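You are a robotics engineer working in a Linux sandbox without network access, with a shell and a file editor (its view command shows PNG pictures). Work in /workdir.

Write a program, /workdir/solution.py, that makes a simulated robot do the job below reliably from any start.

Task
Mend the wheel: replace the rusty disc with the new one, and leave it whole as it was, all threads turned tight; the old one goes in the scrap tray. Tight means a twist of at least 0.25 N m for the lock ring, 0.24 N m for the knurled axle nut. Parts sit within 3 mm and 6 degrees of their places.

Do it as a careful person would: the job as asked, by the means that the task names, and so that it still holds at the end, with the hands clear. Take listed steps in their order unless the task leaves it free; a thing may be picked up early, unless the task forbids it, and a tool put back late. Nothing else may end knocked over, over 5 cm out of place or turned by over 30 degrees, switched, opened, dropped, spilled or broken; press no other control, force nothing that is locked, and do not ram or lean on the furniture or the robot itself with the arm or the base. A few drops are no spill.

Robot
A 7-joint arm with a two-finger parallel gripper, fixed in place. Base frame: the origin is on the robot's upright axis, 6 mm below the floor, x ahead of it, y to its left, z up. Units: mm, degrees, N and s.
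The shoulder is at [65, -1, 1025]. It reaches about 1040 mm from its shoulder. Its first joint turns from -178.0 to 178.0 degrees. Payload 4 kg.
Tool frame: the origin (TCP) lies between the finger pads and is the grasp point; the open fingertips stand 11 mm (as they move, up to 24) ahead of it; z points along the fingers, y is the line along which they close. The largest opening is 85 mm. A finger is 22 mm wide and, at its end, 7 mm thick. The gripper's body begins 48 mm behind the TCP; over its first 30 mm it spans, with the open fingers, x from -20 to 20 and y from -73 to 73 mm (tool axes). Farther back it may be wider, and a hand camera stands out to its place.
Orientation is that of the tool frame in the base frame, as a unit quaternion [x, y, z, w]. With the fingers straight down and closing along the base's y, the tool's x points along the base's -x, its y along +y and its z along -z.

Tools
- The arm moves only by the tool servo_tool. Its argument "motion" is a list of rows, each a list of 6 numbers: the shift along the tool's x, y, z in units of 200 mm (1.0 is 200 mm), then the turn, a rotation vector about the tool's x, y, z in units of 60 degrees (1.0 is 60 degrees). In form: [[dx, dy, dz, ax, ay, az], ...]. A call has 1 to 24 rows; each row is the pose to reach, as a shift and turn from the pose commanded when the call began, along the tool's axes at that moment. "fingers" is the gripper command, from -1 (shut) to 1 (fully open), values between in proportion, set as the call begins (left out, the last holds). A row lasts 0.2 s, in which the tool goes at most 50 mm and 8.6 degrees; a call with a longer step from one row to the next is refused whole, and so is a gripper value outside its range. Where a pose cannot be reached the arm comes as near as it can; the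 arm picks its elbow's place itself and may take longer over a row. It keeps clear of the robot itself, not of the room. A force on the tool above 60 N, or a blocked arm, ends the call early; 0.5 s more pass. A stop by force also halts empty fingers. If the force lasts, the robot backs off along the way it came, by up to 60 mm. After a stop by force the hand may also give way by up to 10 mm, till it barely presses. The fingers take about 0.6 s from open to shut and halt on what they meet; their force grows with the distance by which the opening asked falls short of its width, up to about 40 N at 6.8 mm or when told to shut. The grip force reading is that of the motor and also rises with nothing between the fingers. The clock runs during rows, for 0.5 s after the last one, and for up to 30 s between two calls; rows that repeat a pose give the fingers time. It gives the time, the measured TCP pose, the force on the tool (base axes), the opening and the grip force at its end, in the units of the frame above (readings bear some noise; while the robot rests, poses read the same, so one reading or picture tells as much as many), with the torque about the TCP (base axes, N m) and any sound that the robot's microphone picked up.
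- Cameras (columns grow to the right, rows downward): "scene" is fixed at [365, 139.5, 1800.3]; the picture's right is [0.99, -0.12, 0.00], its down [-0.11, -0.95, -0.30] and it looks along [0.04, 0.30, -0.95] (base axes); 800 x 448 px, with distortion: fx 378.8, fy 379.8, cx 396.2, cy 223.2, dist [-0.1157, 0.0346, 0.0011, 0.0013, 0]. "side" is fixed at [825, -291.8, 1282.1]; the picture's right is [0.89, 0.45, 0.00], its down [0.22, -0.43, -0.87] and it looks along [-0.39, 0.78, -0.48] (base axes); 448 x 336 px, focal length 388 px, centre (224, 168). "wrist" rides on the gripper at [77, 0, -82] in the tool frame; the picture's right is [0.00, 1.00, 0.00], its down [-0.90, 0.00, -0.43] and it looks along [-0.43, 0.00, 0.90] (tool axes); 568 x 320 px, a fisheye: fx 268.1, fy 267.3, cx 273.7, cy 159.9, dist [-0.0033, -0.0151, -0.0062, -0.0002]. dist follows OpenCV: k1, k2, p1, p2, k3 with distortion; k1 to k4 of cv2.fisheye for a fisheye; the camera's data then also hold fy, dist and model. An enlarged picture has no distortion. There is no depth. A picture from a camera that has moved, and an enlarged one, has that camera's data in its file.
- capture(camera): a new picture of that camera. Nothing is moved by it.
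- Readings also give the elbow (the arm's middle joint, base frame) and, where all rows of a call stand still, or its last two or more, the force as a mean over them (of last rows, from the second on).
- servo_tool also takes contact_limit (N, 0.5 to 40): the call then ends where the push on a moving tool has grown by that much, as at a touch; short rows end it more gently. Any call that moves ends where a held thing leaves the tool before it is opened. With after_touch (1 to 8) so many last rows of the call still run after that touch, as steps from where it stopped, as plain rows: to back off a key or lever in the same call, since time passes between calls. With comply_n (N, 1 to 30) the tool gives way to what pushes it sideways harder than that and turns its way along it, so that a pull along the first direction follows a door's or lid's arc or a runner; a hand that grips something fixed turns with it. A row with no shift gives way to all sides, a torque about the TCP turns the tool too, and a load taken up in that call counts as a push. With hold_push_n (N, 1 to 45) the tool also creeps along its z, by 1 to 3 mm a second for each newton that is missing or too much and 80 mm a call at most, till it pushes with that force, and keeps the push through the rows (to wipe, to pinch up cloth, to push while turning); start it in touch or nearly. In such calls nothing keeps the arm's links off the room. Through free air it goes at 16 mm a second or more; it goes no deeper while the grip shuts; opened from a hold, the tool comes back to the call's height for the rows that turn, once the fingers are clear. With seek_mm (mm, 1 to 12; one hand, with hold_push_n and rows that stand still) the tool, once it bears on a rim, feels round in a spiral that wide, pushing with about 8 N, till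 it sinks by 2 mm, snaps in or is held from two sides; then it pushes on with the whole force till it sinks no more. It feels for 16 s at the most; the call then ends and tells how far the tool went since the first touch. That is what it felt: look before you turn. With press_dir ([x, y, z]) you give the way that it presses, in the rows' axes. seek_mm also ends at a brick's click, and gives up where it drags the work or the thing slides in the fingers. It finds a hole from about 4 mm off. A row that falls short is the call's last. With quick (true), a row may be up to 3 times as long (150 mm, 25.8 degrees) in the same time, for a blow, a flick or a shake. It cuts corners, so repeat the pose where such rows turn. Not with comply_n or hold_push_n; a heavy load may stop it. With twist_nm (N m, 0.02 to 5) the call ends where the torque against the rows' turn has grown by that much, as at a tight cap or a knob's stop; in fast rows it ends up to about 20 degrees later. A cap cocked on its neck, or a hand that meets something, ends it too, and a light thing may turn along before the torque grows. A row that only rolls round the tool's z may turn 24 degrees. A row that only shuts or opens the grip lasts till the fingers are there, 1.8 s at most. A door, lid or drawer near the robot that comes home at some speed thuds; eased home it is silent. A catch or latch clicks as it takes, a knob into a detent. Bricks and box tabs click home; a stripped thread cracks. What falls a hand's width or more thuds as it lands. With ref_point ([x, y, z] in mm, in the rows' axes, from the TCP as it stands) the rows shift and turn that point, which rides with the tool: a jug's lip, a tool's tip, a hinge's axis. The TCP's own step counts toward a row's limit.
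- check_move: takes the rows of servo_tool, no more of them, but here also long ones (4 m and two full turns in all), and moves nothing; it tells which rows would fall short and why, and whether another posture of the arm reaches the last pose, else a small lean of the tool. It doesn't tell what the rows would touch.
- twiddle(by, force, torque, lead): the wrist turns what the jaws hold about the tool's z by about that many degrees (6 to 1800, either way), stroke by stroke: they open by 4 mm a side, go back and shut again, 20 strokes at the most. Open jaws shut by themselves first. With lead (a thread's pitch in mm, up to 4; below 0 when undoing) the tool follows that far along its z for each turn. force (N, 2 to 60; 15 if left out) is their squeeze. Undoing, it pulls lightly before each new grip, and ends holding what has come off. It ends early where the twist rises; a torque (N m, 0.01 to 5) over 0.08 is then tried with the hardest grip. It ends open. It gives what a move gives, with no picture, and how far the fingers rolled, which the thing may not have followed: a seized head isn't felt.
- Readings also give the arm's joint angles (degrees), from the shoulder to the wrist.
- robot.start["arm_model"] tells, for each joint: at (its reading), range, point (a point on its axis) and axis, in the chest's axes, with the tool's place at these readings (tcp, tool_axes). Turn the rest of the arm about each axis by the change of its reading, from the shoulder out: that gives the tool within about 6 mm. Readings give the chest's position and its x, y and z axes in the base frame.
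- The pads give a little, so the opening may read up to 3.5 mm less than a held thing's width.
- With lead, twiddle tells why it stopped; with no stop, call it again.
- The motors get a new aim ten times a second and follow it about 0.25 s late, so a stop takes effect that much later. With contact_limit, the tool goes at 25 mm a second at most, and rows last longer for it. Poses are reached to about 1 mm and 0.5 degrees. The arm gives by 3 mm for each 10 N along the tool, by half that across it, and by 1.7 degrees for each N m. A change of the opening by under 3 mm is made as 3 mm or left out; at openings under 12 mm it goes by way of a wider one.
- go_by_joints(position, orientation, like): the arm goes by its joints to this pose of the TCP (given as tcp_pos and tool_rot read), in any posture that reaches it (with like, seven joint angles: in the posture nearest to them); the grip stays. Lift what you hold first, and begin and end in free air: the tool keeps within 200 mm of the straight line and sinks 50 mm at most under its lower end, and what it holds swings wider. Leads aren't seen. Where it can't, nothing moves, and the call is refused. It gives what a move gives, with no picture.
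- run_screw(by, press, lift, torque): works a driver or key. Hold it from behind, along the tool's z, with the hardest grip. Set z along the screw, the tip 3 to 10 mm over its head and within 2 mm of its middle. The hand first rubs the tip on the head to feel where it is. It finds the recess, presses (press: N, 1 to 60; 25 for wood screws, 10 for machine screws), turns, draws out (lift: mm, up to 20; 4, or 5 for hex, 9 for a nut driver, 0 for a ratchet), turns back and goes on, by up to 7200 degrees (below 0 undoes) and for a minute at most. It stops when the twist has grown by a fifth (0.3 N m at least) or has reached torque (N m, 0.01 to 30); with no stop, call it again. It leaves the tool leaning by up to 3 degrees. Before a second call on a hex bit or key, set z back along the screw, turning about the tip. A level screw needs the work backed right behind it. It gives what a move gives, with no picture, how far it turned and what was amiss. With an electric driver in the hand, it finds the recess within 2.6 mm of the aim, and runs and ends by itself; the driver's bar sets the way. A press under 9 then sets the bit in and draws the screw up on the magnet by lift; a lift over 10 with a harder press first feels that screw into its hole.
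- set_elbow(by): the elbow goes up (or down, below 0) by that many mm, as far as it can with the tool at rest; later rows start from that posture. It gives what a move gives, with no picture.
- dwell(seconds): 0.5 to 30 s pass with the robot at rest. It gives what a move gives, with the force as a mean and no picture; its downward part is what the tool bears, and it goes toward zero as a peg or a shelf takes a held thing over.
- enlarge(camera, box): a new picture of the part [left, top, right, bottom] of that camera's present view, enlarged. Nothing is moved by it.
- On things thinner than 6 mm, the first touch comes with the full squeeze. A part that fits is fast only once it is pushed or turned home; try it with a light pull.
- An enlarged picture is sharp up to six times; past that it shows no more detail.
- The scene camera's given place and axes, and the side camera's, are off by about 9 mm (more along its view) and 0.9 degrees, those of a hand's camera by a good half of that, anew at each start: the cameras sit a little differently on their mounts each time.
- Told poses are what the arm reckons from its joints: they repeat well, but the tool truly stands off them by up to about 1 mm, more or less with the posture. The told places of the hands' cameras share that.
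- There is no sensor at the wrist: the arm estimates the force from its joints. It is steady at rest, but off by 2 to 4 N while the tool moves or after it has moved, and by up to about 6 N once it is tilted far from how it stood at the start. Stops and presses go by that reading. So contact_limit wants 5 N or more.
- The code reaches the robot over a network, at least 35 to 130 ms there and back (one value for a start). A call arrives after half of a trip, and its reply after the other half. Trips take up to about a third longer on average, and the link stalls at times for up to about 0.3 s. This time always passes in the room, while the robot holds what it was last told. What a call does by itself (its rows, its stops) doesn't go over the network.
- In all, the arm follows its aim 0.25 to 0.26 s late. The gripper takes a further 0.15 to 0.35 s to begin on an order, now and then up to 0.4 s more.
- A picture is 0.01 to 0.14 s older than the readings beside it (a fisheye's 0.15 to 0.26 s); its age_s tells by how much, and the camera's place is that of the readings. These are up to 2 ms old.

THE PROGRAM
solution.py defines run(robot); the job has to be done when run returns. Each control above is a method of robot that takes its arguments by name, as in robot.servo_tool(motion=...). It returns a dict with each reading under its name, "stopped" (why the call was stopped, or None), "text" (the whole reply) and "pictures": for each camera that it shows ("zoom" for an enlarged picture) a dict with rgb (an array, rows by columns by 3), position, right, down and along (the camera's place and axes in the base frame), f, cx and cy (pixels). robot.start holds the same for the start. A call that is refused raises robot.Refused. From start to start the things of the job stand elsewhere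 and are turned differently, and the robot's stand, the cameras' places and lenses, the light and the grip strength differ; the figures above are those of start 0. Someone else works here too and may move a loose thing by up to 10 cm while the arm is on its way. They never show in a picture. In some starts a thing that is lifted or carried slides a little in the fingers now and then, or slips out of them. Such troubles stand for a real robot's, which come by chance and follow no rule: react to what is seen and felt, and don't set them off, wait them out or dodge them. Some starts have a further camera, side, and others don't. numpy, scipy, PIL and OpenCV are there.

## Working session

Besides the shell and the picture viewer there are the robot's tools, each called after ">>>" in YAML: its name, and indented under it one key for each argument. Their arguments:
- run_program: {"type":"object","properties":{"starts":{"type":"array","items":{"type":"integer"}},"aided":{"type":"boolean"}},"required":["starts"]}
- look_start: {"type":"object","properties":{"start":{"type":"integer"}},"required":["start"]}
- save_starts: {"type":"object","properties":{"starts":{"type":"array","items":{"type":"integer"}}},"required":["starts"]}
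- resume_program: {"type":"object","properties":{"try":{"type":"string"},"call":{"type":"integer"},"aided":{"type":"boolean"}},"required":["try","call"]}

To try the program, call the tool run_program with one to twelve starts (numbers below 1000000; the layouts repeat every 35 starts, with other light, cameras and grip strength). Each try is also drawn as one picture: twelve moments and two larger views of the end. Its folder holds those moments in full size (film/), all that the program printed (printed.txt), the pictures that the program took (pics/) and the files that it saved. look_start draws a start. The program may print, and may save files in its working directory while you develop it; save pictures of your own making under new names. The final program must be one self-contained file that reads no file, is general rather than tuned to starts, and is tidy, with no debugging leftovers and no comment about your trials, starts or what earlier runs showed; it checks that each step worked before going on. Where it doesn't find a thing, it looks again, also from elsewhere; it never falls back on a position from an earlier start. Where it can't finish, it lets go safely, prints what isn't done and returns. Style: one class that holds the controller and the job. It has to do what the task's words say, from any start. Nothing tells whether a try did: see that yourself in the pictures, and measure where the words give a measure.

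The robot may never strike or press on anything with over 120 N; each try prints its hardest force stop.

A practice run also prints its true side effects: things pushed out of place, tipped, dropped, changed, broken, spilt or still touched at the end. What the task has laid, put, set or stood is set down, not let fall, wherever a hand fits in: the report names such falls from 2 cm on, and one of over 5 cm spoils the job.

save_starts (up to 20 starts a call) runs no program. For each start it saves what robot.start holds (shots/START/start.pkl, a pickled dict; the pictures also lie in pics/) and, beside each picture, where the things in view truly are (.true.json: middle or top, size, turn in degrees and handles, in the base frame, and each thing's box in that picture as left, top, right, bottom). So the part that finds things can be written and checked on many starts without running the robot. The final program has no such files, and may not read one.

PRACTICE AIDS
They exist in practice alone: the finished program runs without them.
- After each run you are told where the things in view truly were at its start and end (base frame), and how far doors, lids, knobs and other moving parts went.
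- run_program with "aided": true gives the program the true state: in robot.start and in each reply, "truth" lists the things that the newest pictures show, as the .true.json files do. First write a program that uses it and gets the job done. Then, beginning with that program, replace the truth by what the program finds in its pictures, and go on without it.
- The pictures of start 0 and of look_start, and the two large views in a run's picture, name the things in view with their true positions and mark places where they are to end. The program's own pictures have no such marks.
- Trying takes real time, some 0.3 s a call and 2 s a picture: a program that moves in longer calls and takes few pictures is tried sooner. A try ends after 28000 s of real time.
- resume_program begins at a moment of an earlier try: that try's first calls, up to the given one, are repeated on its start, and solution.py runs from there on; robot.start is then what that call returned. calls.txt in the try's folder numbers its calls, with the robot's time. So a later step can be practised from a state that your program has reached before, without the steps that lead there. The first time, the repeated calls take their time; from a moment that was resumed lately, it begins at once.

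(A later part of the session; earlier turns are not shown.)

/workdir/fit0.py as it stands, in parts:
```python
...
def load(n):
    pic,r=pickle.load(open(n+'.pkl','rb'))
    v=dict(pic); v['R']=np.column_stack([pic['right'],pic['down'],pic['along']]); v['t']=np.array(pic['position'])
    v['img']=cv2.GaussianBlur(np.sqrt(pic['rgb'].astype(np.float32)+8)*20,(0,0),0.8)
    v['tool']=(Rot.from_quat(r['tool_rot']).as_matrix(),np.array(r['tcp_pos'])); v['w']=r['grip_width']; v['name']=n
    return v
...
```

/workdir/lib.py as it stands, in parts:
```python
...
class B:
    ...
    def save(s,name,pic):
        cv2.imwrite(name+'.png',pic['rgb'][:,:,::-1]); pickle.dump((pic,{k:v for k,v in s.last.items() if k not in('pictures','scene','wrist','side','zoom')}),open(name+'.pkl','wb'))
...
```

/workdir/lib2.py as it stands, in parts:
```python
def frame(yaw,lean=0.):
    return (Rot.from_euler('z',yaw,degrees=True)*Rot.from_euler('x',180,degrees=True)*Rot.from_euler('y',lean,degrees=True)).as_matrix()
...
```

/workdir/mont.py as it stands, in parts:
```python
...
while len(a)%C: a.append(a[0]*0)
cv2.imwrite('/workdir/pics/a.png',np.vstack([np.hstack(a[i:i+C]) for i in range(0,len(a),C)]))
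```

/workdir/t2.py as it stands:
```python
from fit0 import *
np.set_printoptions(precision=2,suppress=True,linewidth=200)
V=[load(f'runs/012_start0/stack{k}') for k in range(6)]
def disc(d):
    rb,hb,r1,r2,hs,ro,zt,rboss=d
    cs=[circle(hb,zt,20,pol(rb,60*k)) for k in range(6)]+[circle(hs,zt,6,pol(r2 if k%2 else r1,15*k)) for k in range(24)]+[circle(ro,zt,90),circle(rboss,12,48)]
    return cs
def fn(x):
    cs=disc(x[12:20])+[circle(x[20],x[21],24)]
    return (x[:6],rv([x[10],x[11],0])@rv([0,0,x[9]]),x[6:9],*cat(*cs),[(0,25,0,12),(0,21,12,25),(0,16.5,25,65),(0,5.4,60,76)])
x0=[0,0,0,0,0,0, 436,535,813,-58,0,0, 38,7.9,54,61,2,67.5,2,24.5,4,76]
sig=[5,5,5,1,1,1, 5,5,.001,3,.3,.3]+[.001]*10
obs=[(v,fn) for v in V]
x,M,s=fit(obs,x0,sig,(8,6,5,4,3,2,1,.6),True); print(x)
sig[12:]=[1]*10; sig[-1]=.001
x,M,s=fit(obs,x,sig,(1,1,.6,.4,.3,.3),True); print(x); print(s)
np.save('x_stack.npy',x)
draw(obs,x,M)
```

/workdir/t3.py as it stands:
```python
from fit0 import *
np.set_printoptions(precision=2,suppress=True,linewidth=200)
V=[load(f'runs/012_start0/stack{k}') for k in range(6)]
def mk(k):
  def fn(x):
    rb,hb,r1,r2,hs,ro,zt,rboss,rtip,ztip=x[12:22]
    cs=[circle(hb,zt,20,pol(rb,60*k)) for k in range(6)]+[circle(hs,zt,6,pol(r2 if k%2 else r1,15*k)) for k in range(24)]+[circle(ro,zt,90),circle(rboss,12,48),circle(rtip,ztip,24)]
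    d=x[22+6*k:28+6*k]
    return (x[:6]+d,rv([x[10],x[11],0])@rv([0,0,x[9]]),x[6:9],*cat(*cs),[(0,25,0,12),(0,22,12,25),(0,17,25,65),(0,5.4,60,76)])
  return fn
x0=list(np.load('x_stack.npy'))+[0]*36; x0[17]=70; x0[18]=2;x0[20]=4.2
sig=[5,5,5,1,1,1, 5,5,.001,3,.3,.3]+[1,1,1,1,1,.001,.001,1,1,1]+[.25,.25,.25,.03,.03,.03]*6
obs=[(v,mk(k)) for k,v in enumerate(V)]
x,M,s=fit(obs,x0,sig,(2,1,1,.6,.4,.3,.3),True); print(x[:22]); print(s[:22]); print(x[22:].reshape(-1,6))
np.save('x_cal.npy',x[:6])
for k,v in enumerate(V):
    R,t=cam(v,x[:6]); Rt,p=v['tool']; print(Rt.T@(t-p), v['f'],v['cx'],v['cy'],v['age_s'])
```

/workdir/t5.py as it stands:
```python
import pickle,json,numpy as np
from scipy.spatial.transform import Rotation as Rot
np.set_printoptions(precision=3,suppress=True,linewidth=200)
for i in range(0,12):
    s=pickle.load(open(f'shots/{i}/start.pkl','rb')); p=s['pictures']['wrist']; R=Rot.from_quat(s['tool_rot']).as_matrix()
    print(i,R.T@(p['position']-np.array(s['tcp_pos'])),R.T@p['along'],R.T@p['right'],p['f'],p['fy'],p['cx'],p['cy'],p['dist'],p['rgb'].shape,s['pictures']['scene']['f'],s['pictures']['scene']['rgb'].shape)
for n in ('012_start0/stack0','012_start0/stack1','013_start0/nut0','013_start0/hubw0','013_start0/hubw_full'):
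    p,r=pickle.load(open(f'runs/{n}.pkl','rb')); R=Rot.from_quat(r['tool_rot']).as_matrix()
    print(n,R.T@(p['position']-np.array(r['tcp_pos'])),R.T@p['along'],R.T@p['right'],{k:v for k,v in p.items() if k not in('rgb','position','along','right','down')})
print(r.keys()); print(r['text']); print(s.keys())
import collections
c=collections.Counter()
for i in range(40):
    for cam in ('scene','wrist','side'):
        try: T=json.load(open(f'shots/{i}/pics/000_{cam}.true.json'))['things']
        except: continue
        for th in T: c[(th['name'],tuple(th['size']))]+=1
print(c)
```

```bash
mkdir -p /workdir/src /workdir/old && cd /workdir && mv t1.py t2.py t3.py t4.py t5.py body.py lib.py lib2.py fit0.py old/ && cat > src/a_head.py <<'E'
"""Replaces the rusty brake disc of a scooter wheel that lies on a table.

Lengths are in mm, angles in degrees. Things are found by fitting models of their edges to
pictures; the hand's camera is calibrated on the wheel before anything is gripped.
"""
from itertools import product
from types import SimpleNamespace as Record

import cv2
import numpy as np
from scipy.spatial.transform import Rotation

UP = np.array([0.0, 0.0, 1.0])

# The wheel, measured up from the face on which it lies.
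TYRE_RADIUS, TYRE_TOP = 160.0, 64.0
DISC_SEAT, RING_SEAT, SPACER_SEAT, NUT_SEAT, AXLE_TIP = 67.0, 79.0, 93.0, 117.0, 143.0


class WheelMender:
    """The controller and the job."""

    class Mishap(Exception):
        """A step went wrong in a way that a new attempt may put right."""

E
cat > src/b_models.py <<'E'
    # ---------------------------------------------------------------- models of the things

    @staticmethod
    def circle(radius, z, count, centre=(0.0, 0.0), flutes=0):
        """A level circle as short segments, shaped (count, 2, 3), wavy if it has flutes."""
        angle = np.linspace(0, 2 * np.pi, count, endpoint=False)[:, None] + [0, 0.01]
        radius = radius * (1 + 0.026 * np.cos(flutes * angle) * (flutes > 0))
        return np.stack([centre[0] + radius * np.cos(angle), centre[1] + radius * np.sin(angle),
                         np.full(angle.shape, z)], axis=-1)

    @staticmethod
    def polygon(sides, across, z, count):
        """The middle stretches of the sides of a level regular polygon, as short segments."""
        normal = np.exp(2j * np.pi * np.arange(sides) / sides)[:, None, None]
        along = np.linspace(-0.8, 0.8, count)[:, None] + [0, 0.01]
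        points = (normal * across / 2 * (1 + 1j * along * np.tan(np.pi / sides))).reshape(-1, 2)
        return np.stack([points.real, points.imag, np.full(points.shape, z)], axis=-1)

    @staticmethod
    def thing(name, edges, solids, period, **facts):
        """A thing: its edges, its coaxial tubes (inner, outer, low, high) and its pose."""
        return Record(name=name, edges=np.vstack(edges), solids=solids, period=period,
                      axes=np.eye(3), origin=None, **facts)

    def make_collar(self, name, radius, bore, height, flutes, **facts):
        """A nut, ring or spacer, alike from both ends."""
        count = 6 * flutes or 72
        edges = []
        for face, inward in ((0.0, 1), (height, -1)):
            edges += [self.circle(radius - 0.5, face, count, flutes=flutes),
                      self.circle(radius, face + 0.5 * inward, count, flutes=flutes)]
            if flutes:
                edges += [self.circle(bore, face, count, flutes=flutes)]
            else:
                edges += [self.circle(bore + 1.24, face, 48),
                          self.circle(bore, face + 1.24 * inward, 48)]
        solid = (bore + 0.3, radius - (0.4 if flutes else 0.1), 0.2, height - 0.2)
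        return self.thing(name, edges, [solid], 360 / flutes if flutes else 0,
                          width=2 * radius, height=height, **facts)

    def make_disc(self, name):
        """A brake disc: a drilled plate under a boss with a hexagonal bore."""
        edges = [self.circle(70, 2, 90), self.circle(25, 12, 60), self.polygon(6, 31, 12, 6)]
        for k in range(24):
            way = np.array([np.cos(k * np.pi / 12), np.sin(k * np.pi / 12)])
            edges.append(self.circle(1.9, 2, 5, way * (63.6 if k % 2 else 56.05)))
            if k % 4 == 0:
                edges.append(self.circle(8, 2, 20, way * 39))
        return self.thing(name, edges, [(16.5, 70, 0, 2), (16.5, 25, 0, 12)], 60,
                          width=50.0, height=12.0, seat=DISC_SEAT, pitch=0)

    def make_things(self):
        self.nut = self.make_collar("axle nut", 15.7, 5.2, 13.0, 14,
                                    seat=NUT_SEAT, pitch=1.5, thread=8.5)
        self.spacer = self.make_collar("spacer", 15.0, 5.41, 24.0, 0, seat=SPACER_SEAT, pitch=0)
        self.ring = self.make_collar("lock ring", 20.6, 12.13, 12.0, 18,
                                     seat=RING_SEAT, pitch=1.0, thread=3.0)
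        self.old_disc, self.new_disc = self.make_disc("rusty disc"), self.make_disc("new disc")
        self.tray = self.thing(
            "scrap tray", [self.polygon(4, 190, 28, 24), self.polygon(4, 183, 28, 24)],
            [(95, 125, 0, 28)], 90)
        self.rim_edges = np.vstack([self.circle(92.5, 60, 60), self.circle(100, 60, 60),
                                    self.circle(156, 35, 60)])
        self.tip_edges = self.circle(4.47, AXLE_TIP, 48)
        self.hub_edges = np.vstack([self.circle(30, DISC_SEAT, 72),
                                    self.polygon(6, 30, DISC_SEAT, 10)])
        self.wheel = self.thing(
            "wheel", [self.rim_edges],
            [(101, 150, 10, 58), (0, 75, 0, 57), (0, 15, 0, RING_SEAT), (0, 12, 0, SPACER_SEAT),
             (0, 5, 0, AXLE_TIP - 0.5)], 60)

E
cat > src/c_vision.py <<'E'
    # ---------------------------------------------------------------- seeing

    @staticmethod
    def turn(vector):
        """The rotation matrix of a rotation vector in degrees."""
        return Rotation.from_rotvec(vector, degrees=True).as_matrix()

    @staticmethod
    def fingertips(opening):
        """How far the fingertips stand ahead of the TCP."""
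        return 11 + 57.15 * (np.sqrt(1 - (opening / 114.3 - 0.094) ** 2) - 0.759)

    def hand_boxes(self, opening):
        """The gripper's body and fingers as boxes (low corner, high corner) in the tool frame."""
        half, tip = opening / 2, self.fingertips(opening)
        boxes = [((-22, -45, -110), (22, 45, -47))]
        for x, inner, outer, back, front in ((11.5, 0, 8, 39, 0), (9, 5, 17, 45, 8),
                                             (21, 0, 40, 90, 37)):
            boxes += [((-x, half + inner, tip - back), (x, half + outer, tip - front)),
                      ((-x, -half - outer, tip - back), (x, -half - inner, tip - front))]
        return np.array(boxes)

    @staticmethod
    def make_view(picture, tool=None):
        """A picture with its camera; tool is the hand's state if that camera rides on it."""
        image = 20 * np.sqrt(picture["rgb"].astype(np.float32) + 8)
        return Record(
            image=cv2.GaussianBlur(image, (0, 0), 0.8), tool=tool, fields={},
            axes=np.column_stack([picture[k] for k in ("right", "down", "along")]),
            origin=np.array(picture["position"], float),
            focal=np.array([picture["f"], picture.get("fy", picture["f"])]),
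            centre=np.array([picture["cx"], picture["cy"]]),
            model=picture.get("model"), dist=picture.get("dist"))

    def eye(self, view):
        """The camera's axes and place, with the calibration of the hand's camera applied."""
        if view.tool is None:
            return view.axes, view.origin
        return (view.axes @ self.turn(self.camera_error[3:]),
                view.origin + view.axes @ self.camera_error[:3])

    def project(self, view, points):
        """The pixels (column, row) at which points of the base frame appear."""
        axes, origin = self.eye(view)
        x, y, z = np.moveaxis((points - origin) @ axes, -1, 0)
        if view.model == "fisheye":
            off = np.hypot(x, y) + 1e-9
            angle = np.arctan2(off, z)
            bent = np.minimum(angle, 1.3)
            scale = angle * np.polyval([*view.dist[::-1], 1], bent ** 2) / off
            u, v = x * scale, y * scale
        else:
            u, v = x / np.maximum(z, 1), y / np.maximum(z, 1)
            if view.dist is not None:
                k1, k2, p1, p2, k3 = view.dist
                r2 = np.minimum(u * u + v * v, 2)
                scale = 1 + r2 * (k1 + r2 * (k2 + r2 * k3))
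                u, v = (u * scale + 2 * p1 * u * v + p2 * (r2 + 2 * u * u),
                        v * scale + 2 * p2 * u * v + p1 * (r2 + 2 * v * v))
        return np.stack([u, v], axis=-1) * view.focal + view.centre

    def visible(self, view, points, things):
        """Which points are in the picture and hidden neither by the things nor by the hand."""
        eye = self.eye(view)[1]
        pixels = self.project(view, points)
        seen = ((pixels > 3) & (pixels < np.array(view.image.shape[1::-1]) - 4)).all(axis=1)
        for thing in things:
            start = (points - thing.origin) @ thing.axes
            ray = (eye - points) @ thing.axes + 1e-9
            a, b, c = (np.einsum("ij,ij->i", p[:, :2], q[:, :2])
                       for p, q in ((ray, ray), (ray, start), (start, start)))
            for inner, outer, low, high in thing.solids:
                ends = (np.array([[low + 0.35], [high - 0.35]]) - start[:, 2]) / ray[:, 2]
                first, last = np.maximum(ends.min(axis=0), 0), np.minimum(ends.max(axis=0), 1)
                t = np.array([np.clip(-b / a, first, last), first, last])
                off = a * t * t + 2 * b * t + c
                seen &= ~((last > first) & (off[0] < (outer - 0.35) ** 2)
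                          & (off.max(axis=0) > (inner + 0.35) ** 2))
        if view.tool is not None:
            start = (points - view.tool.origin) @ view.tool.axes
            ray = (eye - points) @ view.tool.axes + 1e-9
            for low, high in self.hand_boxes(view.tool.opening):
                near, far = (low - 1 - start) / ray, (high + 1 - start) / ray
                seen &= (np.minimum(np.maximum(near, far).min(axis=1), 1)
                         < np.maximum(np.minimum(near, far).max(axis=1), 0))
        return seen

    def outline(self, view, thing, others):
        """The thing's visible edges: their points, and the picture's unit normals there."""
        segments = thing.edges @ thing.axes.T + thing.origin
        segments = segments[self.visible(view, segments[:, 0], [thing, *others])]
        ends = self.project(view, segments)
        normals = (ends[:, 1] - ends[:, 0])[:, ::-1] * [1, -1]
        return segments[:, 0], normals / (np.linalg.norm(normals, axis=1, keepdims=True) + 1e-12)

    def resolution(self, view, point):
        """Pixels per millimetre at a point."""
        return view.focal[0] / np.linalg.norm(point - self.eye(view)[1])

    @staticmethod
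    def edge_field(view, shrink):
        """Edge directions of the shrunk picture, as doubled angles of length up to one."""
        if shrink not in view.fields:
            image = cv2.GaussianBlur(view.image, (0, 0), 0.7 * shrink)[::shrink, ::shrink]
            slope = (cv2.Sobel(image, -1, 1, 0) + 1j * cv2.Sobel(image, -1, 0, 1)) / 8
            doubled = (slope ** 2).sum(axis=2)
            view.fields[shrink] = np.pad(doubled / (np.abs(doubled) + 20), 1)
        return view.fields[shrink]

    def match(self, view, thing, others, shifts, tolerance):
        """How well the picture shows the thing at each shift from its pose, from -1 to 1."""
        points, normals = self.outline(view, thing, others)
        scores = np.zeros(len(shifts))
        if len(points) < 20:
            return scores
        some = np.linspace(0, len(points) - 1, min(len(points), 150)).astype(int)
        points, doubled = points[some], (normals[some] @ [1, -1j]) ** 2
        shrink = max(1, round(0.6 * tolerance * self.resolution(view, thing.origin)))
        field = self.edge_field(view, shrink)
        for k in range(0, len(shifts), 2000):
            pixels = self.project(view, points + shifts[k:k + 2000, None]) / shrink + 1.5
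            cells = np.clip(pixels, 0, np.array(field.shape[::-1]) - 1).astype(int)
            scores[k:k + 2000] = (field[cells[..., 1], cells[..., 0]] @ doubled).real / len(points)
        return scores

    @staticmethod
    def grid(reach, step):
        """Shifts on a lattice, out to the given reach along each of three axes."""
        spans = [step * np.arange(-(r // step), r // step + 1) for r in reach]
        return np.stack(np.meshgrid(*spans, indexing="ij"), axis=-1).reshape(-1, 3)

    def spins(self, thing, count):
        """The thing's axes, turned about its own axis through one period of its symmetry."""
        count = count if thing.period else 1
        return [thing.axes @ self.turn(UP * thing.period * k / count) for k in range(count)]

    def search(self, views, thing, others, attitudes, shifts, tolerance):
        """Moves the thing to the attitude and shift that match best; returns that match."""
        best = None
        for thing.axes in attitudes:
            scores = np.mean([self.match(v, thing, others, shifts, tolerance) for v in views], 0)
            if best is None or scores.max() > best[0]:
                best = scores.max(), thing.axes, shifts[scores.argmax()]
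        score, thing.axes, shift = best
        thing.origin = thing.origin + shift
        return score

    def edge_offsets(self, view, points, normals, reach):
        """How far along each normal the picture's likeliest edge lies, and its weight."""
        steps = np.arange(-reach - 1, reach + 2)
        profile = 0
        for side in (-1, 0, 1):
            start = self.project(view, points) + side * normals[:, ::-1] * [1, -1]
            line = (start[:, None] + steps[:, None] * normals[:, None]).astype(np.float32)
            profile += cv2.remap(view.image, line, None, cv2.INTER_LINEAR,
                                 borderMode=cv2.BORDER_REPLICATE)
        slope = np.linalg.norm(profile[:, 2:] - profile[:, :-2], axis=2) / 6
        before, here, after = slope[:, :-2], slope[:, 1:-1], slope[:, 2:]
        offset = steps[2:-2] + 0.5 * (before - after) / np.minimum(before - 2 * here + after, -1e-6)
        strength = np.where((here >= before) & (here > after) & (here > 2), here, 0)
        rating = np.minimum(strength, 25) ** 0.7 * np.exp(-0.5 * (offset / (0.6 * reach)) ** 2)
        pick = np.arange(len(points)), rating.argmax(axis=1)
        return np.where(strength[pick] > 0, offset[pick], reach), np.minimum(strength[pick] / 12, 1)

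    def refine(self, views, thing, others, slack, reaches, frame=np.eye(3), calibrate=False):
        """Fits the thing's pose to the edges in the views; returns the share of edges found.

        slack is how far the pose may be off: three shifts and three turns, in the given frame.
        With calibrate, the error of the camera's mount is fitted as well.
        """
        jitter = 0.25 if len(views) > 1 else 1e-3
        prior = np.r_[slack, np.repeat([5, 1] if calibrate else [1e-4, 1e-4], 3),
                      np.full(3 * len(views), jitter)] ** -2.0
        total = np.zeros(len(prior))
        for reach in reaches:
            rows, found = [], []
            for k, view in enumerate(views):
                own = slice(12 + 3 * k, 15 + 3 * k)
                points, normals = self.outline(view, thing, others)
                if len(points) < 10:
                    continue
                points = points + total[own]
                scale = self.resolution(view, thing.origin)
                span = max(3, int(reach * scale) + 2)
                offsets, weights = self.edge_offsets(view, points, normals, span)
                moved = self.project(view, points[:, None] + 0.1 * np.eye(3))
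                pull = np.einsum("nij,nj->ni", moved - self.project(view, points)[:, None],
                                 normals) / 0.1
                jacobian = np.zeros((len(points), len(prior)))
                jacobian[:, 0:3], jacobian[:, own] = pull @ frame, pull
                jacobian[:, 3:6] = np.radians(np.cross(points - thing.origin, pull)) @ frame
                jacobian[:, 6:9] = -pull @ view.axes
                jacobian[:, 9:12] = -np.radians(np.cross(points - view.origin, pull)) @ view.axes
                rows.append((jacobian, offsets, weights, np.full(len(points), max(0.5, span / 6))))
                found.append(np.abs(offsets) < 1 + 0.08 * scale)
            if not rows:
                return 0.0
            jacobian, offsets, weights, spread = (np.concatenate(part) for part in zip(*rows))
            step = np.zeros(len(prior))
            for softness in (3, 3, 1, 1, 1, 1):
                misfit = (jacobian @ step - offsets) / (softness * spread)
                weighted = jacobian.T * (weights / (1 + misfit ** 2))
                step = np.linalg.solve(weighted @ jacobian + np.diag(prior),
                                       weighted @ offsets - prior * total)
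            total += step
            thing.origin = thing.origin + frame @ step[0:3]
            thing.axes = self.turn(frame @ step[3:6]) @ thing.axes
            if calibrate:
                self.camera_error = self.camera_error + step[6:12]
        self.debug_total = total
        return np.concatenate(found).mean()

E
cat > off.py <<'E'
# offline helpers
import pickle,json,glob,sys,time,numpy as np,cv2
from scipy.spatial.transform import Rotation
np.set_printoptions(precision=2,suppress=True,linewidth=200)
src=''.join(open(f).read() for f in sorted(glob.glob('/workdir/src/[a-y]_*.py')))
exec(compile(src,'core','exec'))
def blank():
    m=WheelMender.__new__(WheelMender); m.make_things(); m.camera_error=np.zeros(6); return m
def tool_of(r): return Record(axes=Rotation.from_quat(r['tool_rot']).as_matrix(),origin=np.array(r['tcp_pos'],float),opening=r['grip_width'])
def load(n):
    pic,r=pickle.load(open('/workdir/runs/'+n+'.pkl','rb')); v=WheelMender.make_view(pic,tool_of(r)); v.rgb=pic['rgb']; return v
def shot(i,cam='scene'):
    s=pickle.load(open(f'/workdir/shots/{i}/start.pkl','rb')); t={}
    for th in json.load(open(f'/workdir/shots/{i}/pics/000_scene.true.json'))['things']: t.setdefault(th['name'],th)
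    v=WheelMender.make_view(s['pictures'][cam],tool_of(s) if cam=='wrist' else None); v.rgb=s['pictures'][cam]['rgb']; return v,t
def paint(m,v,things,others=(),size=568,im=None):
    im=v.rgb[:,:,::-1].copy() if im is None else im
    for th in things:
        P,n=m.outline(v,th,[o for o in [*things,*others] if o is not th])
        if len(P)==0: continue
        off,w=m.edge_offsets(v,P,n,3); sc=m.resolution(v,th.origin)
        for q,o in zip(m.project(v,P),off): cv2.circle(im,tuple((q*16).astype(int)),14,(0,255,0) if abs(o)<1+.08*sc else (255,0,255),-1,cv2.LINE_AA,4)
    k=size/max(im.shape[:2]); return cv2.resize(im,None,fx=k,fy=k,interpolation=cv2.INTER_AREA)
def sheet(ims,cols=3,name='/workdir/pics/a.png'):
    H=max(i.shape[0] for i in ims); W=max(i.shape[1] for i in ims)
    ims=[cv2.copyMakeBorder(i,0,H-i.shape[0],0,W-i.shape[1],0) for i in ims]
    while len(ims)%cols: ims.append(ims[0]*0)
    cv2.imwrite(name,np.vstack([np.hstack(ims[i:i+cols]) for i in range(0,len(ims),cols)]))
def yaw_of(th): return np.degrees(np.arctan2(th.axes[1,0],th.axes[0,0]))
def tilt_of(th): return np.degrees(th.axes[:2,2])
E
cat > t1.py <<'E'
from off import *
m=blank(); ims=[]
for i in range(40):
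    v,t=shot(i); t0=time.time()
    w=m.wheel; w.period=0
    axes,eye=m.eye(v); w.origin=eye+axes[:,2]*(740-eye[2])/axes[2,2]; w.axes=np.eye(3)
    sh=m.grid((900,900,0),6); r=np.hypot(*(w.origin+sh-[60,0,0])[:,:2].T); sh=sh[(r>350)&(r<900)]
    sc=m.match(v,w,[],sh,6); P=w.origin+sh; k=sc.argmax(); far=np.linalg.norm(P-P[k],axis=1)>40
    T=t['rear scooter wheel']['centre']
    print(i,'%.2f %.2f'%(sc[k],sc[far].max()),P[k,:2]-T[:2],'%.1fs'%(time.time()-t0))
    w.origin=P[k]
    if i<12: ims.append(paint(m,v,[w],size=800))
sheet(ims[:6],2)
E
python3 t1.py
```

```text
0 0.88 0.46 [  4.34 -11.48] 0.7s
1 0.91 0.45 [12.52  6.3 ] 0.5s
2 0.93 0.57 [-17.65 -21.13] 0.5s
3 0.87 0.53 [-9.46 25.2 ] 0.5s
4 0.90 0.43 [ 3.08 -8.52] 0.6s
5 0.96 0.51 [ 14.83 -10.47] 0.5s
6 0.62 0.48 [-10.21  21.99] 0.6s
7 0.93 0.51 [18.36 15.43] 0.6s
8 0.91 0.48 [ 11.53 -30.8 ] 0.5s
9 0.94 0.43 [ 13.64 -10.64] 0.5s
10 0.82 0.52 [ 11.07 -10.21] 0.6s
11 0.95 0.57 [15.07 -4.62] 0.5s
12 0.88 0.54 [-16.99   5.97] 0.5s
13 0.59 0.41 [-10.79   1.96] 0.5s
14 0.92 0.50 [-6.99 -5.93] 0.5s
15 0.85 0.51 [ 4.22 11.23] 0.6s
16 0.92 0.56 [-15.58  12.82] 0.5s
17 0.93 0.48 [ 5.98 -2.07] 0.5s
18 0.91 0.48 [  8.58 -12.82] 0.5s
19 0.94 0.49 [  9.61 -17.  ] 0.5s
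20 0.88 0.47 [0.85 5.92] 0.5s
21 0.87 0.52 [-6.64 -0.37] 0.6s
22 0.81 0.51 [ 4.07 12.78] 0.6s
23 0.89 0.53 [21.67 -8.47] 0.5s
24 0.90 0.54 [ 9.91 13.48] 0.5s
25 0.93 0.54 [-11.16  -4.95] 0.5s
26 0.90 0.55 [-12.43  -0.08] 0.5s
27 0.91 0.60 [-2.74  1.28] 0.6s
28 0.95 0.56 [-8.37  1.09] 0.6s
29 0.94 0.58 [20.14 -4.85] 0.5s
30 0.94 0.50 [-3.37  4.26] 0.4s
31 0.87 0.56 [-4.52 -7.6 ] 0.7s
32 0.92 0.54 [ 17.36 -10.18] 0.4s
33 0.86 0.55 [-8.42  7.81] 0.5s
34 0.84 0.47 [ -7.19 -16.19] 0.5s
35 0.78 0.49 [-0.63 -4.18] 0.4s
36 0.89 0.52 [-3.97 -9.29] 0.4s
37 0.83 0.43 [ 9.13 -5.46] 0.4s
38 0.96 0.55 [8.39 2.65] 0.6s
39 0.55 0.40 [-3.74  3.15] 0.6s
```

```bash
cd /workdir && cat > t2.py <<'E'
from off import *
m=blank(); 
V=[load(f'012_start0/stack{k}') for k in range(6)]
w=m.wheel; w.origin=np.array([445.,520,740]); 
disc=m.old_disc.edges+[0,0,67]
w.edges=np.vstack([m.rim_edges,disc,m.tip_edges])
def stack():
    for p in (m.old_disc,m.ring,m.spacer,m.nut): p.origin=w.origin+UP*p.seat
    return [m.old_disc,m.ring,m.spacer,m.nut]
t0=time.time()
print(m.search(V[:1],w,stack(),m.spins(w,10),m.grid((110,110,0),4),4),w.origin,yaw_of(w),time.time()-t0)
w.edges=np.vstack([disc,m.tip_edges])
print(m.refine(V[:1],w,stack(),[9,9,15,1,1,5],(5,4,3,2,1,1)),w.origin,yaw_of(w),time.time()-t0)
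w.axes=m.turn(UP*yaw_of(w))
print(m.refine(V,w,stack(),[9,9,9,1e-3,1e-3,5],(8,6,5,4,3,2),calibrate=True),w.origin,yaw_of(w),m.camera_error,time.time()-t0)
m.camera_error[:3]+=V[0].axes.T@[0,0,746-w.origin[2]]; w.origin[2]=746
print(m.refine(V,w,stack(),[9,9,1e-3,.2,.2,5],(1,1,.6,.4,.3),calibrate=True),w.origin,yaw_of(w),tilt_of(w),m.camera_error,time.time()-t0)
print(m.debug_total[12:].reshape(-1,3))
W0=w.origin.copy(); A0=w.axes.copy(); ims=[]
for v in V:
    w.origin=W0.copy(); w.axes=A0
    print(m.refine([v],w,stack(),[3,3,3,1e-3,1e-3,5],(1,.6,.4,.3)),w.origin,yaw_of(w))
    w.origin=W0.copy(); w.axes=A0
    m.refine([v],w,stack(),[3,3,3,2,2,5],(1,.6,.4,.3)); print('      ',w.origin,tilt_of(w))
    for p in (m.nut,m.ring):
        o=[x for x in stack() if x is not p]+[w]; 
        s=m.search([v],p,o,m.spins(p,6),m.grid((1,1,4),.5),.7); q=m.refine([v],p,o,[3,3,3,1e-3,1e-3,5],(.6,.4,.3,.2)); print('        ',p.name,'%.2f %.2f'%(s,q),p.origin-w.origin,yaw_of(p)%p.period)
ims+=[paint(m,V[1],[w],stack())]
w.edges=np.vstack([m.hub_edges,m.tip_edges])
for k in range(3):
    v=load(f'013_start0/hub{k}'); w.origin=W0.copy(); w.axes=A0
    print('hub',m.refine([v],w,[],[3,3,3,1e-3,1e-3,5],(2,1,.6,.4,.3)),w.origin,yaw_of(w))
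ims+=[paint(m,v,[w])]
for n,p,P in (('nut',m.nut,[239,600]),('sp',m.spacer,[200,660]),('ring',m.ring,[538,360])):
    for k in range(3):
        v=load(f'013_start0/{n}{k}'); p.origin=np.array([*P,746.]); p.axes=np.eye(3)
        s=m.search([v],p,[],m.spins(p,1),m.grid((20,20,0),2),2); s2=m.search([v],p,[],m.spins(p,6),m.grid((2,2,3),.5),.7); 
        q=m.refine([v],p,[],[3,3,3,1e-3,1e-3,5],(.6,.4,.3,.2)); print(n,'%.2f %.2f %.2f'%(s,s2,q),p.origin,yaw_of(p)%(p.period or 1))
    ims+=[paint(m,v,[p])]
np.save('cal0.npy',m.camera_error)
sheet(ims)
E
python3 t2.py
```

```text
0.594992573366393 [441. 528. 740.] 0.0 0.4436023235321045
0.5147058823529411 [439.55 529.05 740.62] 1.158793906201059 0.4622159004211426
0.4973349733497335 [439.56 529.57 741.71] 1.5403812668841501 [-1.52  0.45 -0.6   0.12  0.17  0.62] 0.6048398017883301
0.5195232223592273 [439.57 529.46 746.  ] 1.4620824393485512 [-0.04  0.05] [-1.9   2.24 -4.64  0.11  0.18  0.73] 0.6999404430389404
[[-0.48 -0.21 -0.16]
 [ 0.15  0.18  0.14]
 [ 0.18 -0.46  0.06]
 [ 0.08  0.17  0.01]
 [-0.04  0.04 -0.06]
 [ 0.12  0.28  0.01]]
0.9443099273607748 [439.09 529.23 745.8 ] 1.4820747132936019
       [439.04 529.3  745.78] [ 0.   -0.01]
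         axle nut 0.80 0.70 [ -0.02   0.02 118.46] 16.446105996060048
         lock ring 0.85 0.81 [-0.36  0.1  81.81] 7.925418268846809
0.952020202020202 [439.71 529.63 746.16] 1.4280402433358919
       [439.77 529.58 746.14] [-0.08  0.09]
         axle nut 0.77 0.80 [  0.1    0.01 117.52] 16.5169243374414
         lock ring 0.88 0.82 [-0.54  0.37 81.37] 7.805875323423639
0.3220338983050847 [439.84 529.1  747.09] 1.36360064326756
       [439.81 529.47 747.58] [-0.07 -0.14]
         axle nut 0.15 0.28 [ -2.1   -0.22 109.18] 1.278589243054082
         lock ring 0.26 0.39 [-1.29  1.3  74.55] 5.2428899894904735
0.2795031055900621 [439.65 529.47 744.92] 1.4204085815008534
       [440.72 529.45 744.87] [-0.7  -0.04]
         axle nut 0.12 0.31 [  0.98  -0.9  115.34] 22.782116971427975
         lock ring 0.24 0.44 [-0.93  1.3  80.79] 6.6516974814318885
0.3370165745856354 [439.39 529.63 745.1 ] 1.4594153226755182
       [440.15 529.95 745.54] [-0.5  -0.44]
         axle nut 0.31 0.25 [  1.02   0.71 117.91] 15.069622043571968
         lock ring 0.19 0.30 [ 0.26  1.22 83.11] 8.80855411373739
0.3350125944584383 [439.85 530.   745.78] 1.8823569888853275
       [440.06 530.22 745.63] [-0.26 -0.3 ]
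         axle nut 0.29 0.33 [ -1.24  -0.29 116.21] 6.412853121334912
         lock ring 0.42 0.45 [-0.2   0.76 84.69] 6.452053095396611
hub 0.5066666666666667 [438.84 529.76 747.98] 0.2696002232565011
hub 0.14189189189189189 [439.14 528.9  744.35] 1.684691824735776
hub 0.18243243243243243 [438.62 530.17 744.95] 1.7274883014874476
nut 0.76 0.88 0.82 [245.02 596.73 745.72] 23.73094576743285
nut 0.81 0.90 0.81 [236.85 594.96 746.39] 23.87441234626915
nut 0.77 0.83 0.78 [234.41 603.3  745.87] 23.918916263794536
sp 0.90 0.89 0.85 [205.78 657.4  746.69] 0.778579978104336
sp 0.94 0.90 0.84 [197.93 654.36 746.58] 0.4887650006506319
sp 0.85 0.85 0.80 [194.86 662.79 746.31] 0.7272661737061569
ring 0.62 0.88 0.78 [536.16 352.75 745.63] 11.90353718578913
ring 0.66 0.88 0.77 [534.38 362.15 746.29] 11.733314238368168
ring 0.65 0.88 0.79 [543.16 364.21 746.4 ] 12.101071318717253
```

View /workdir/pics/a.png

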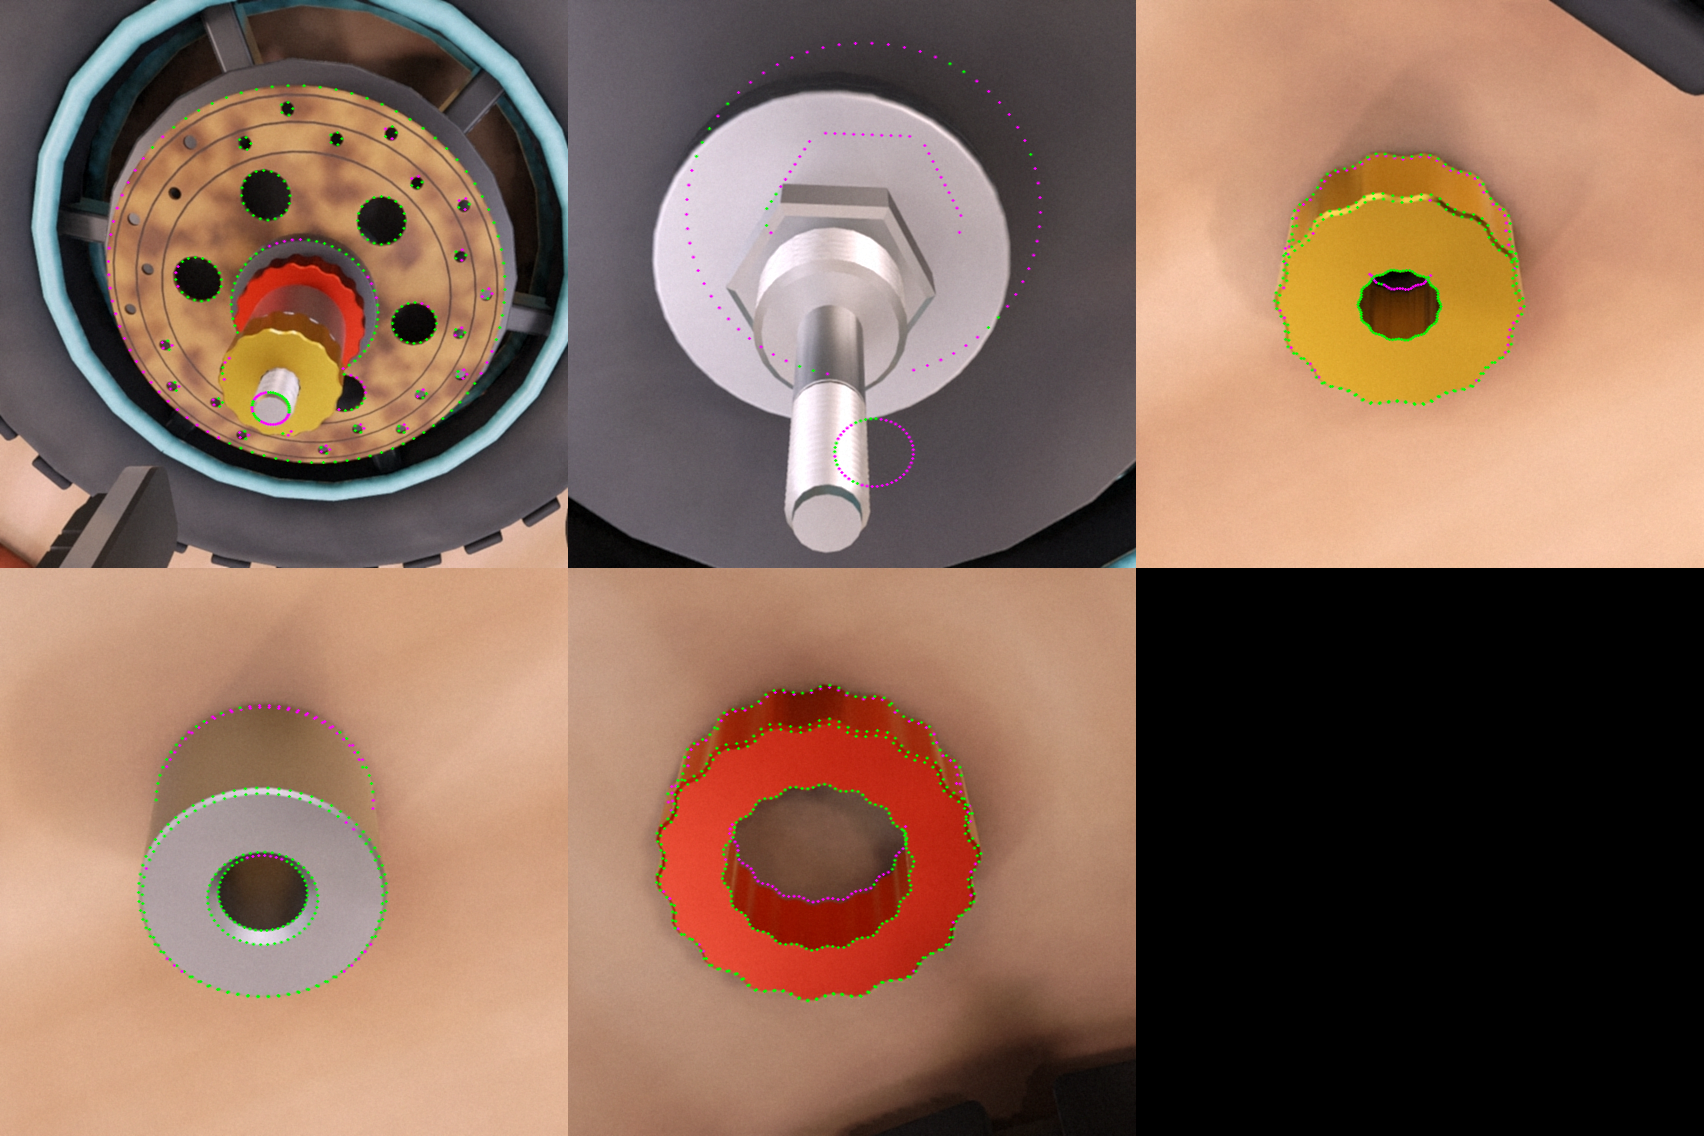

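```bash
cd /workdir && python3 - <<'E'
s=open('src/c_vision.py').read()
s=s.replace('''    def refine(self, views, thing, others, slack, reaches, frame=np.eye(3), calibrate=False):''','''    def refine(self, views, thing, others, slack, reaches, frame=np.eye(3), seen_at=None):''')
s=s.replace('''        With calibrate, the error of the camera's mount is fitted as well.
        """
''','''        Given seen_at, where each view alone puts the thing, the camera's mount is fitted too.
        """
        calibrate = seen_at is not None
''')
s=s.replace('''        total = np.zeros(len(prior))
''','''        total = np.zeros(len(prior))
        if calibrate:
            total[12:] = (seen_at - thing.origin).ravel()
''')
open('src/c_vision.py','w').write(s)
s=open('t2.py').read()
a=s.index("print(m.search(V[:1]"); b=s.index("print(m.debug_total")
s=s[:a]+'''seen=[]
for v in V:
    w.edges=np.vstack([m.rim_edges,disc,m.tip_edges])
    s=m.search([v],w,stack(),m.spins(w,10),m.grid((30,30,0),3),3)
    w.edges=np.vstack([disc,m.tip_edges])
    print(s,m.refine([v],w,stack(),[9,9,15,1,1,5],(5,4,3,2,1,1)),w.origin,yaw_of(w),tilt_of(w),time.time()-t0); seen.append(w.origin.copy()); w.axes=m.turn(UP*yaw_of(w))
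print(m.refine(V,w,stack(),[20,20,20,1e-3,1e-3,5],(2,2,2,1,1),seen_at=np.array(seen)),w.origin,yaw_of(w),m.camera_error,time.time()-t0)
m.camera_error[:3]+=V[0].axes.T@[0,0,746-w.origin[2]]; w.origin[2]=746
print(m.refine(V,w,stack(),[9,9,1e-3,.2,.2,5],(1,1,.6,.4,.3),seen_at=np.tile(w.origin,(6,1))),w.origin,yaw_of(w),tilt_of(w),m.camera_error,time.time()-t0)
'''+s[b:]
open('t2.py','w').write(s)
E
python3 t2.py
```

```text
0.6230348189070765 0.9393203883495146 [439.57 529.05 740.74] 2.067978807126487 [0.02 0.48] 0.09762144088745117
0.6427867068156349 0.9375 [440.63 529.81 741.35] 2.009583053218967 [-0.07  0.58] 0.18392109870910645
0.8344266407022232 0.9539951573849879 [431.67 533.81 741.54] 2.171581534331218 [ 0.27 -0.28] 0.2677292823791504
0.6850189164771538 0.9546599496221663 [432.36 533.45 742.41] 2.021198684739752 [ 0.29 -0.38] 0.35240793228149414
0.8424064427204271 0.9090909090909091 [439.13 540.88 741.07] 2.0204288202119396 [-0.65 -0.34] 0.42609548568725586
0.623745305090129 0.9607142857142857 [438.47 540.32 740.73] 2.0574047929778736 [-0.61 -0.33] 0.4959855079650879
0.9146997929606625 [437.37 534.6  740.62] 1.334010919642106 [ 2.27 -3.76 -1.13 -0.03  0.19  0.9 ] 0.5920126438140869
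0.9509278350515464 [437.57 534.6  746.  ] 1.2029388604372517 [-0.16 -0.  ] [ 2.39 -1.33 -5.97 -0.01  0.14  1.02] 0.6757984161376953
[[-0.41 -0.19 -0.36]
 [-0.02  0.11 -0.08]
 [ 0.02 -0.28  0.24]
 [ 0.34 -0.07  0.78]
 [-0.03  0.43  0.02]
 [ 0.1   0.   -0.6 ]]
0.9264705882352942 [437.2  534.41 745.53] 1.1496828650477584
       [437.05 534.54 745.28] [-0.07 -0.1 ]
         axle nut 0.80 0.71 [ -0.25  -0.16 118.72] 16.138173249745524
         lock ring 0.85 0.79 [-0.43 -0.09 81.59] 7.647254020061066
0.952020202020202 [437.55 534.7  745.91] 1.1430784265600327
       [437.63 534.65 745.89] [-0.22  0.04]
         axle nut 0.79 0.79 [ -0.26  -0.08 117.62] 16.192108364417308
         lock ring 0.89 0.82 [-0.73  0.28 81.31] 7.460615024660108
0.9444444444444444 [437.6  534.32 746.3 ] 1.3031251611517654
       [437.63 534.25 746.31] [-0.19  0.05]
         axle nut 0.83 0.73 [ -0.48   0.   117.71] 16.22375632997345
         lock ring 0.87 0.79 [-0.09  0.29 81.3 ] 7.920063600732743
0.957286432160804 [437.96 534.55 746.94] 1.1652811401571812
       [437.97 534.62 746.94] [-0.17 -0.06]
         axle nut 0.81 0.78 [ -0.83  -0.4  117.18] 16.147780213169245
         lock ring 0.90 0.91 [ 0.05  0.05 81.27] 7.730715366419766
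0.9491525423728814 [437.54 535.04 746.  ] 1.2595615040033177
       [437.56 535.02 746.  ] [-0.18  0.01]
         axle nut 0.81 0.75 [ -0.26  -0.1  118.9 ] 16.341299279323707
         lock ring 0.88 0.76 [-0.03 -0.28 82.07] 7.580837777710427
0.9340659340659341 [437.65 534.66 745.23] 1.0841149113960287
       [437.62 534.64 745.24] [-0.14  0.01]
         axle nut 0.80 0.80 [ -0.35   0.36 117.54] 16.277220771233715
         lock ring 0.90 0.78 [-0.13 -0.24 80.64] 7.590572103835318
hub 0.49333333333333335 [436.78 534.75 747.77] -0.0808540639721082
hub 0.49324324324324326 [437.36 534.89 748.13] 7.695137038646263
hub 0.527027027027027 [437.96 533.86 747.46] -4.419721015996796
nut 0.81 0.88 0.83 [240.61 599.87 745.58] 23.40505917008668
nut 0.76 0.87 0.81 [239.99 599.38 746.26] 23.56073631402932
nut 0.77 0.83 0.78 [238.82 600.15 745.73] 23.582754398760493
sp 0.90 0.88 0.86 [201.11 660.17 746.55] 0.8498767523805358
sp 0.91 0.91 0.85 [200.67 659.06 746.44] 0.3830915014986215
sp 0.92 0.86 0.81 [199.55 660.04 746.18] 0.5983505111684868
ring 0.60 0.89 0.79 [539.78 356.79 745.53] 11.623593497388793
ring 0.66 0.87 0.77 [538.41 358.51 746.17] 11.412233115608231
ring 0.64 0.89 0.78 [539.53 360.16 746.27] 11.774763470727098
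```

```bash
cd /workdir && grep -h "stop [^N]" runs/0*/printed.txt | sed 's/.*stop //' | sed 's/row [0-9]*/row N/' | sort | uniq -c; grep -h "^      |" runs/0*/printed.txt | grep -v "mean force" | sed 's/[0-9.-]\+/N/g' | sort | uniq -c | sort -rn | cut -c1-420 | head -30
```

```text
      1 stopped in row N: the arm was blocked (hand on something outside); the commanded pose is now the measured one
     15 stopped in row N: the force on the tool changed by as much as was asked; the commanded pose now lies on the row's line, as far along as the tool got
      2 stopped in row N: the held thing left the tool; the commanded pose is now the measured one
      3 stopped in row N: the torque grew by the amount asked; the commanded pose is now the measured one
     19       | out of reach, approached as far as the arm can: row N (row N: joint N at its end (N is at the shoulder); short by N mm and N degrees)
     15       | stops so far: N
     15       | stopped in row N: the force on the tool changed by as much as was asked; the commanded pose now lies on the row's line, as far along as the tool got
      4       | strokes: N
      4       | fingers rolled: N
      3       | stopped in row N: the torque grew by the amount asked; the commanded pose is now the measured one
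      2       | stopped in row N: the held thing left the tool; the commanded pose is now the measured one
      1       | stopped in row N: the arm was blocked (hand on something outside); the commanded pose is now the measured one
      1       | heard: thud
```

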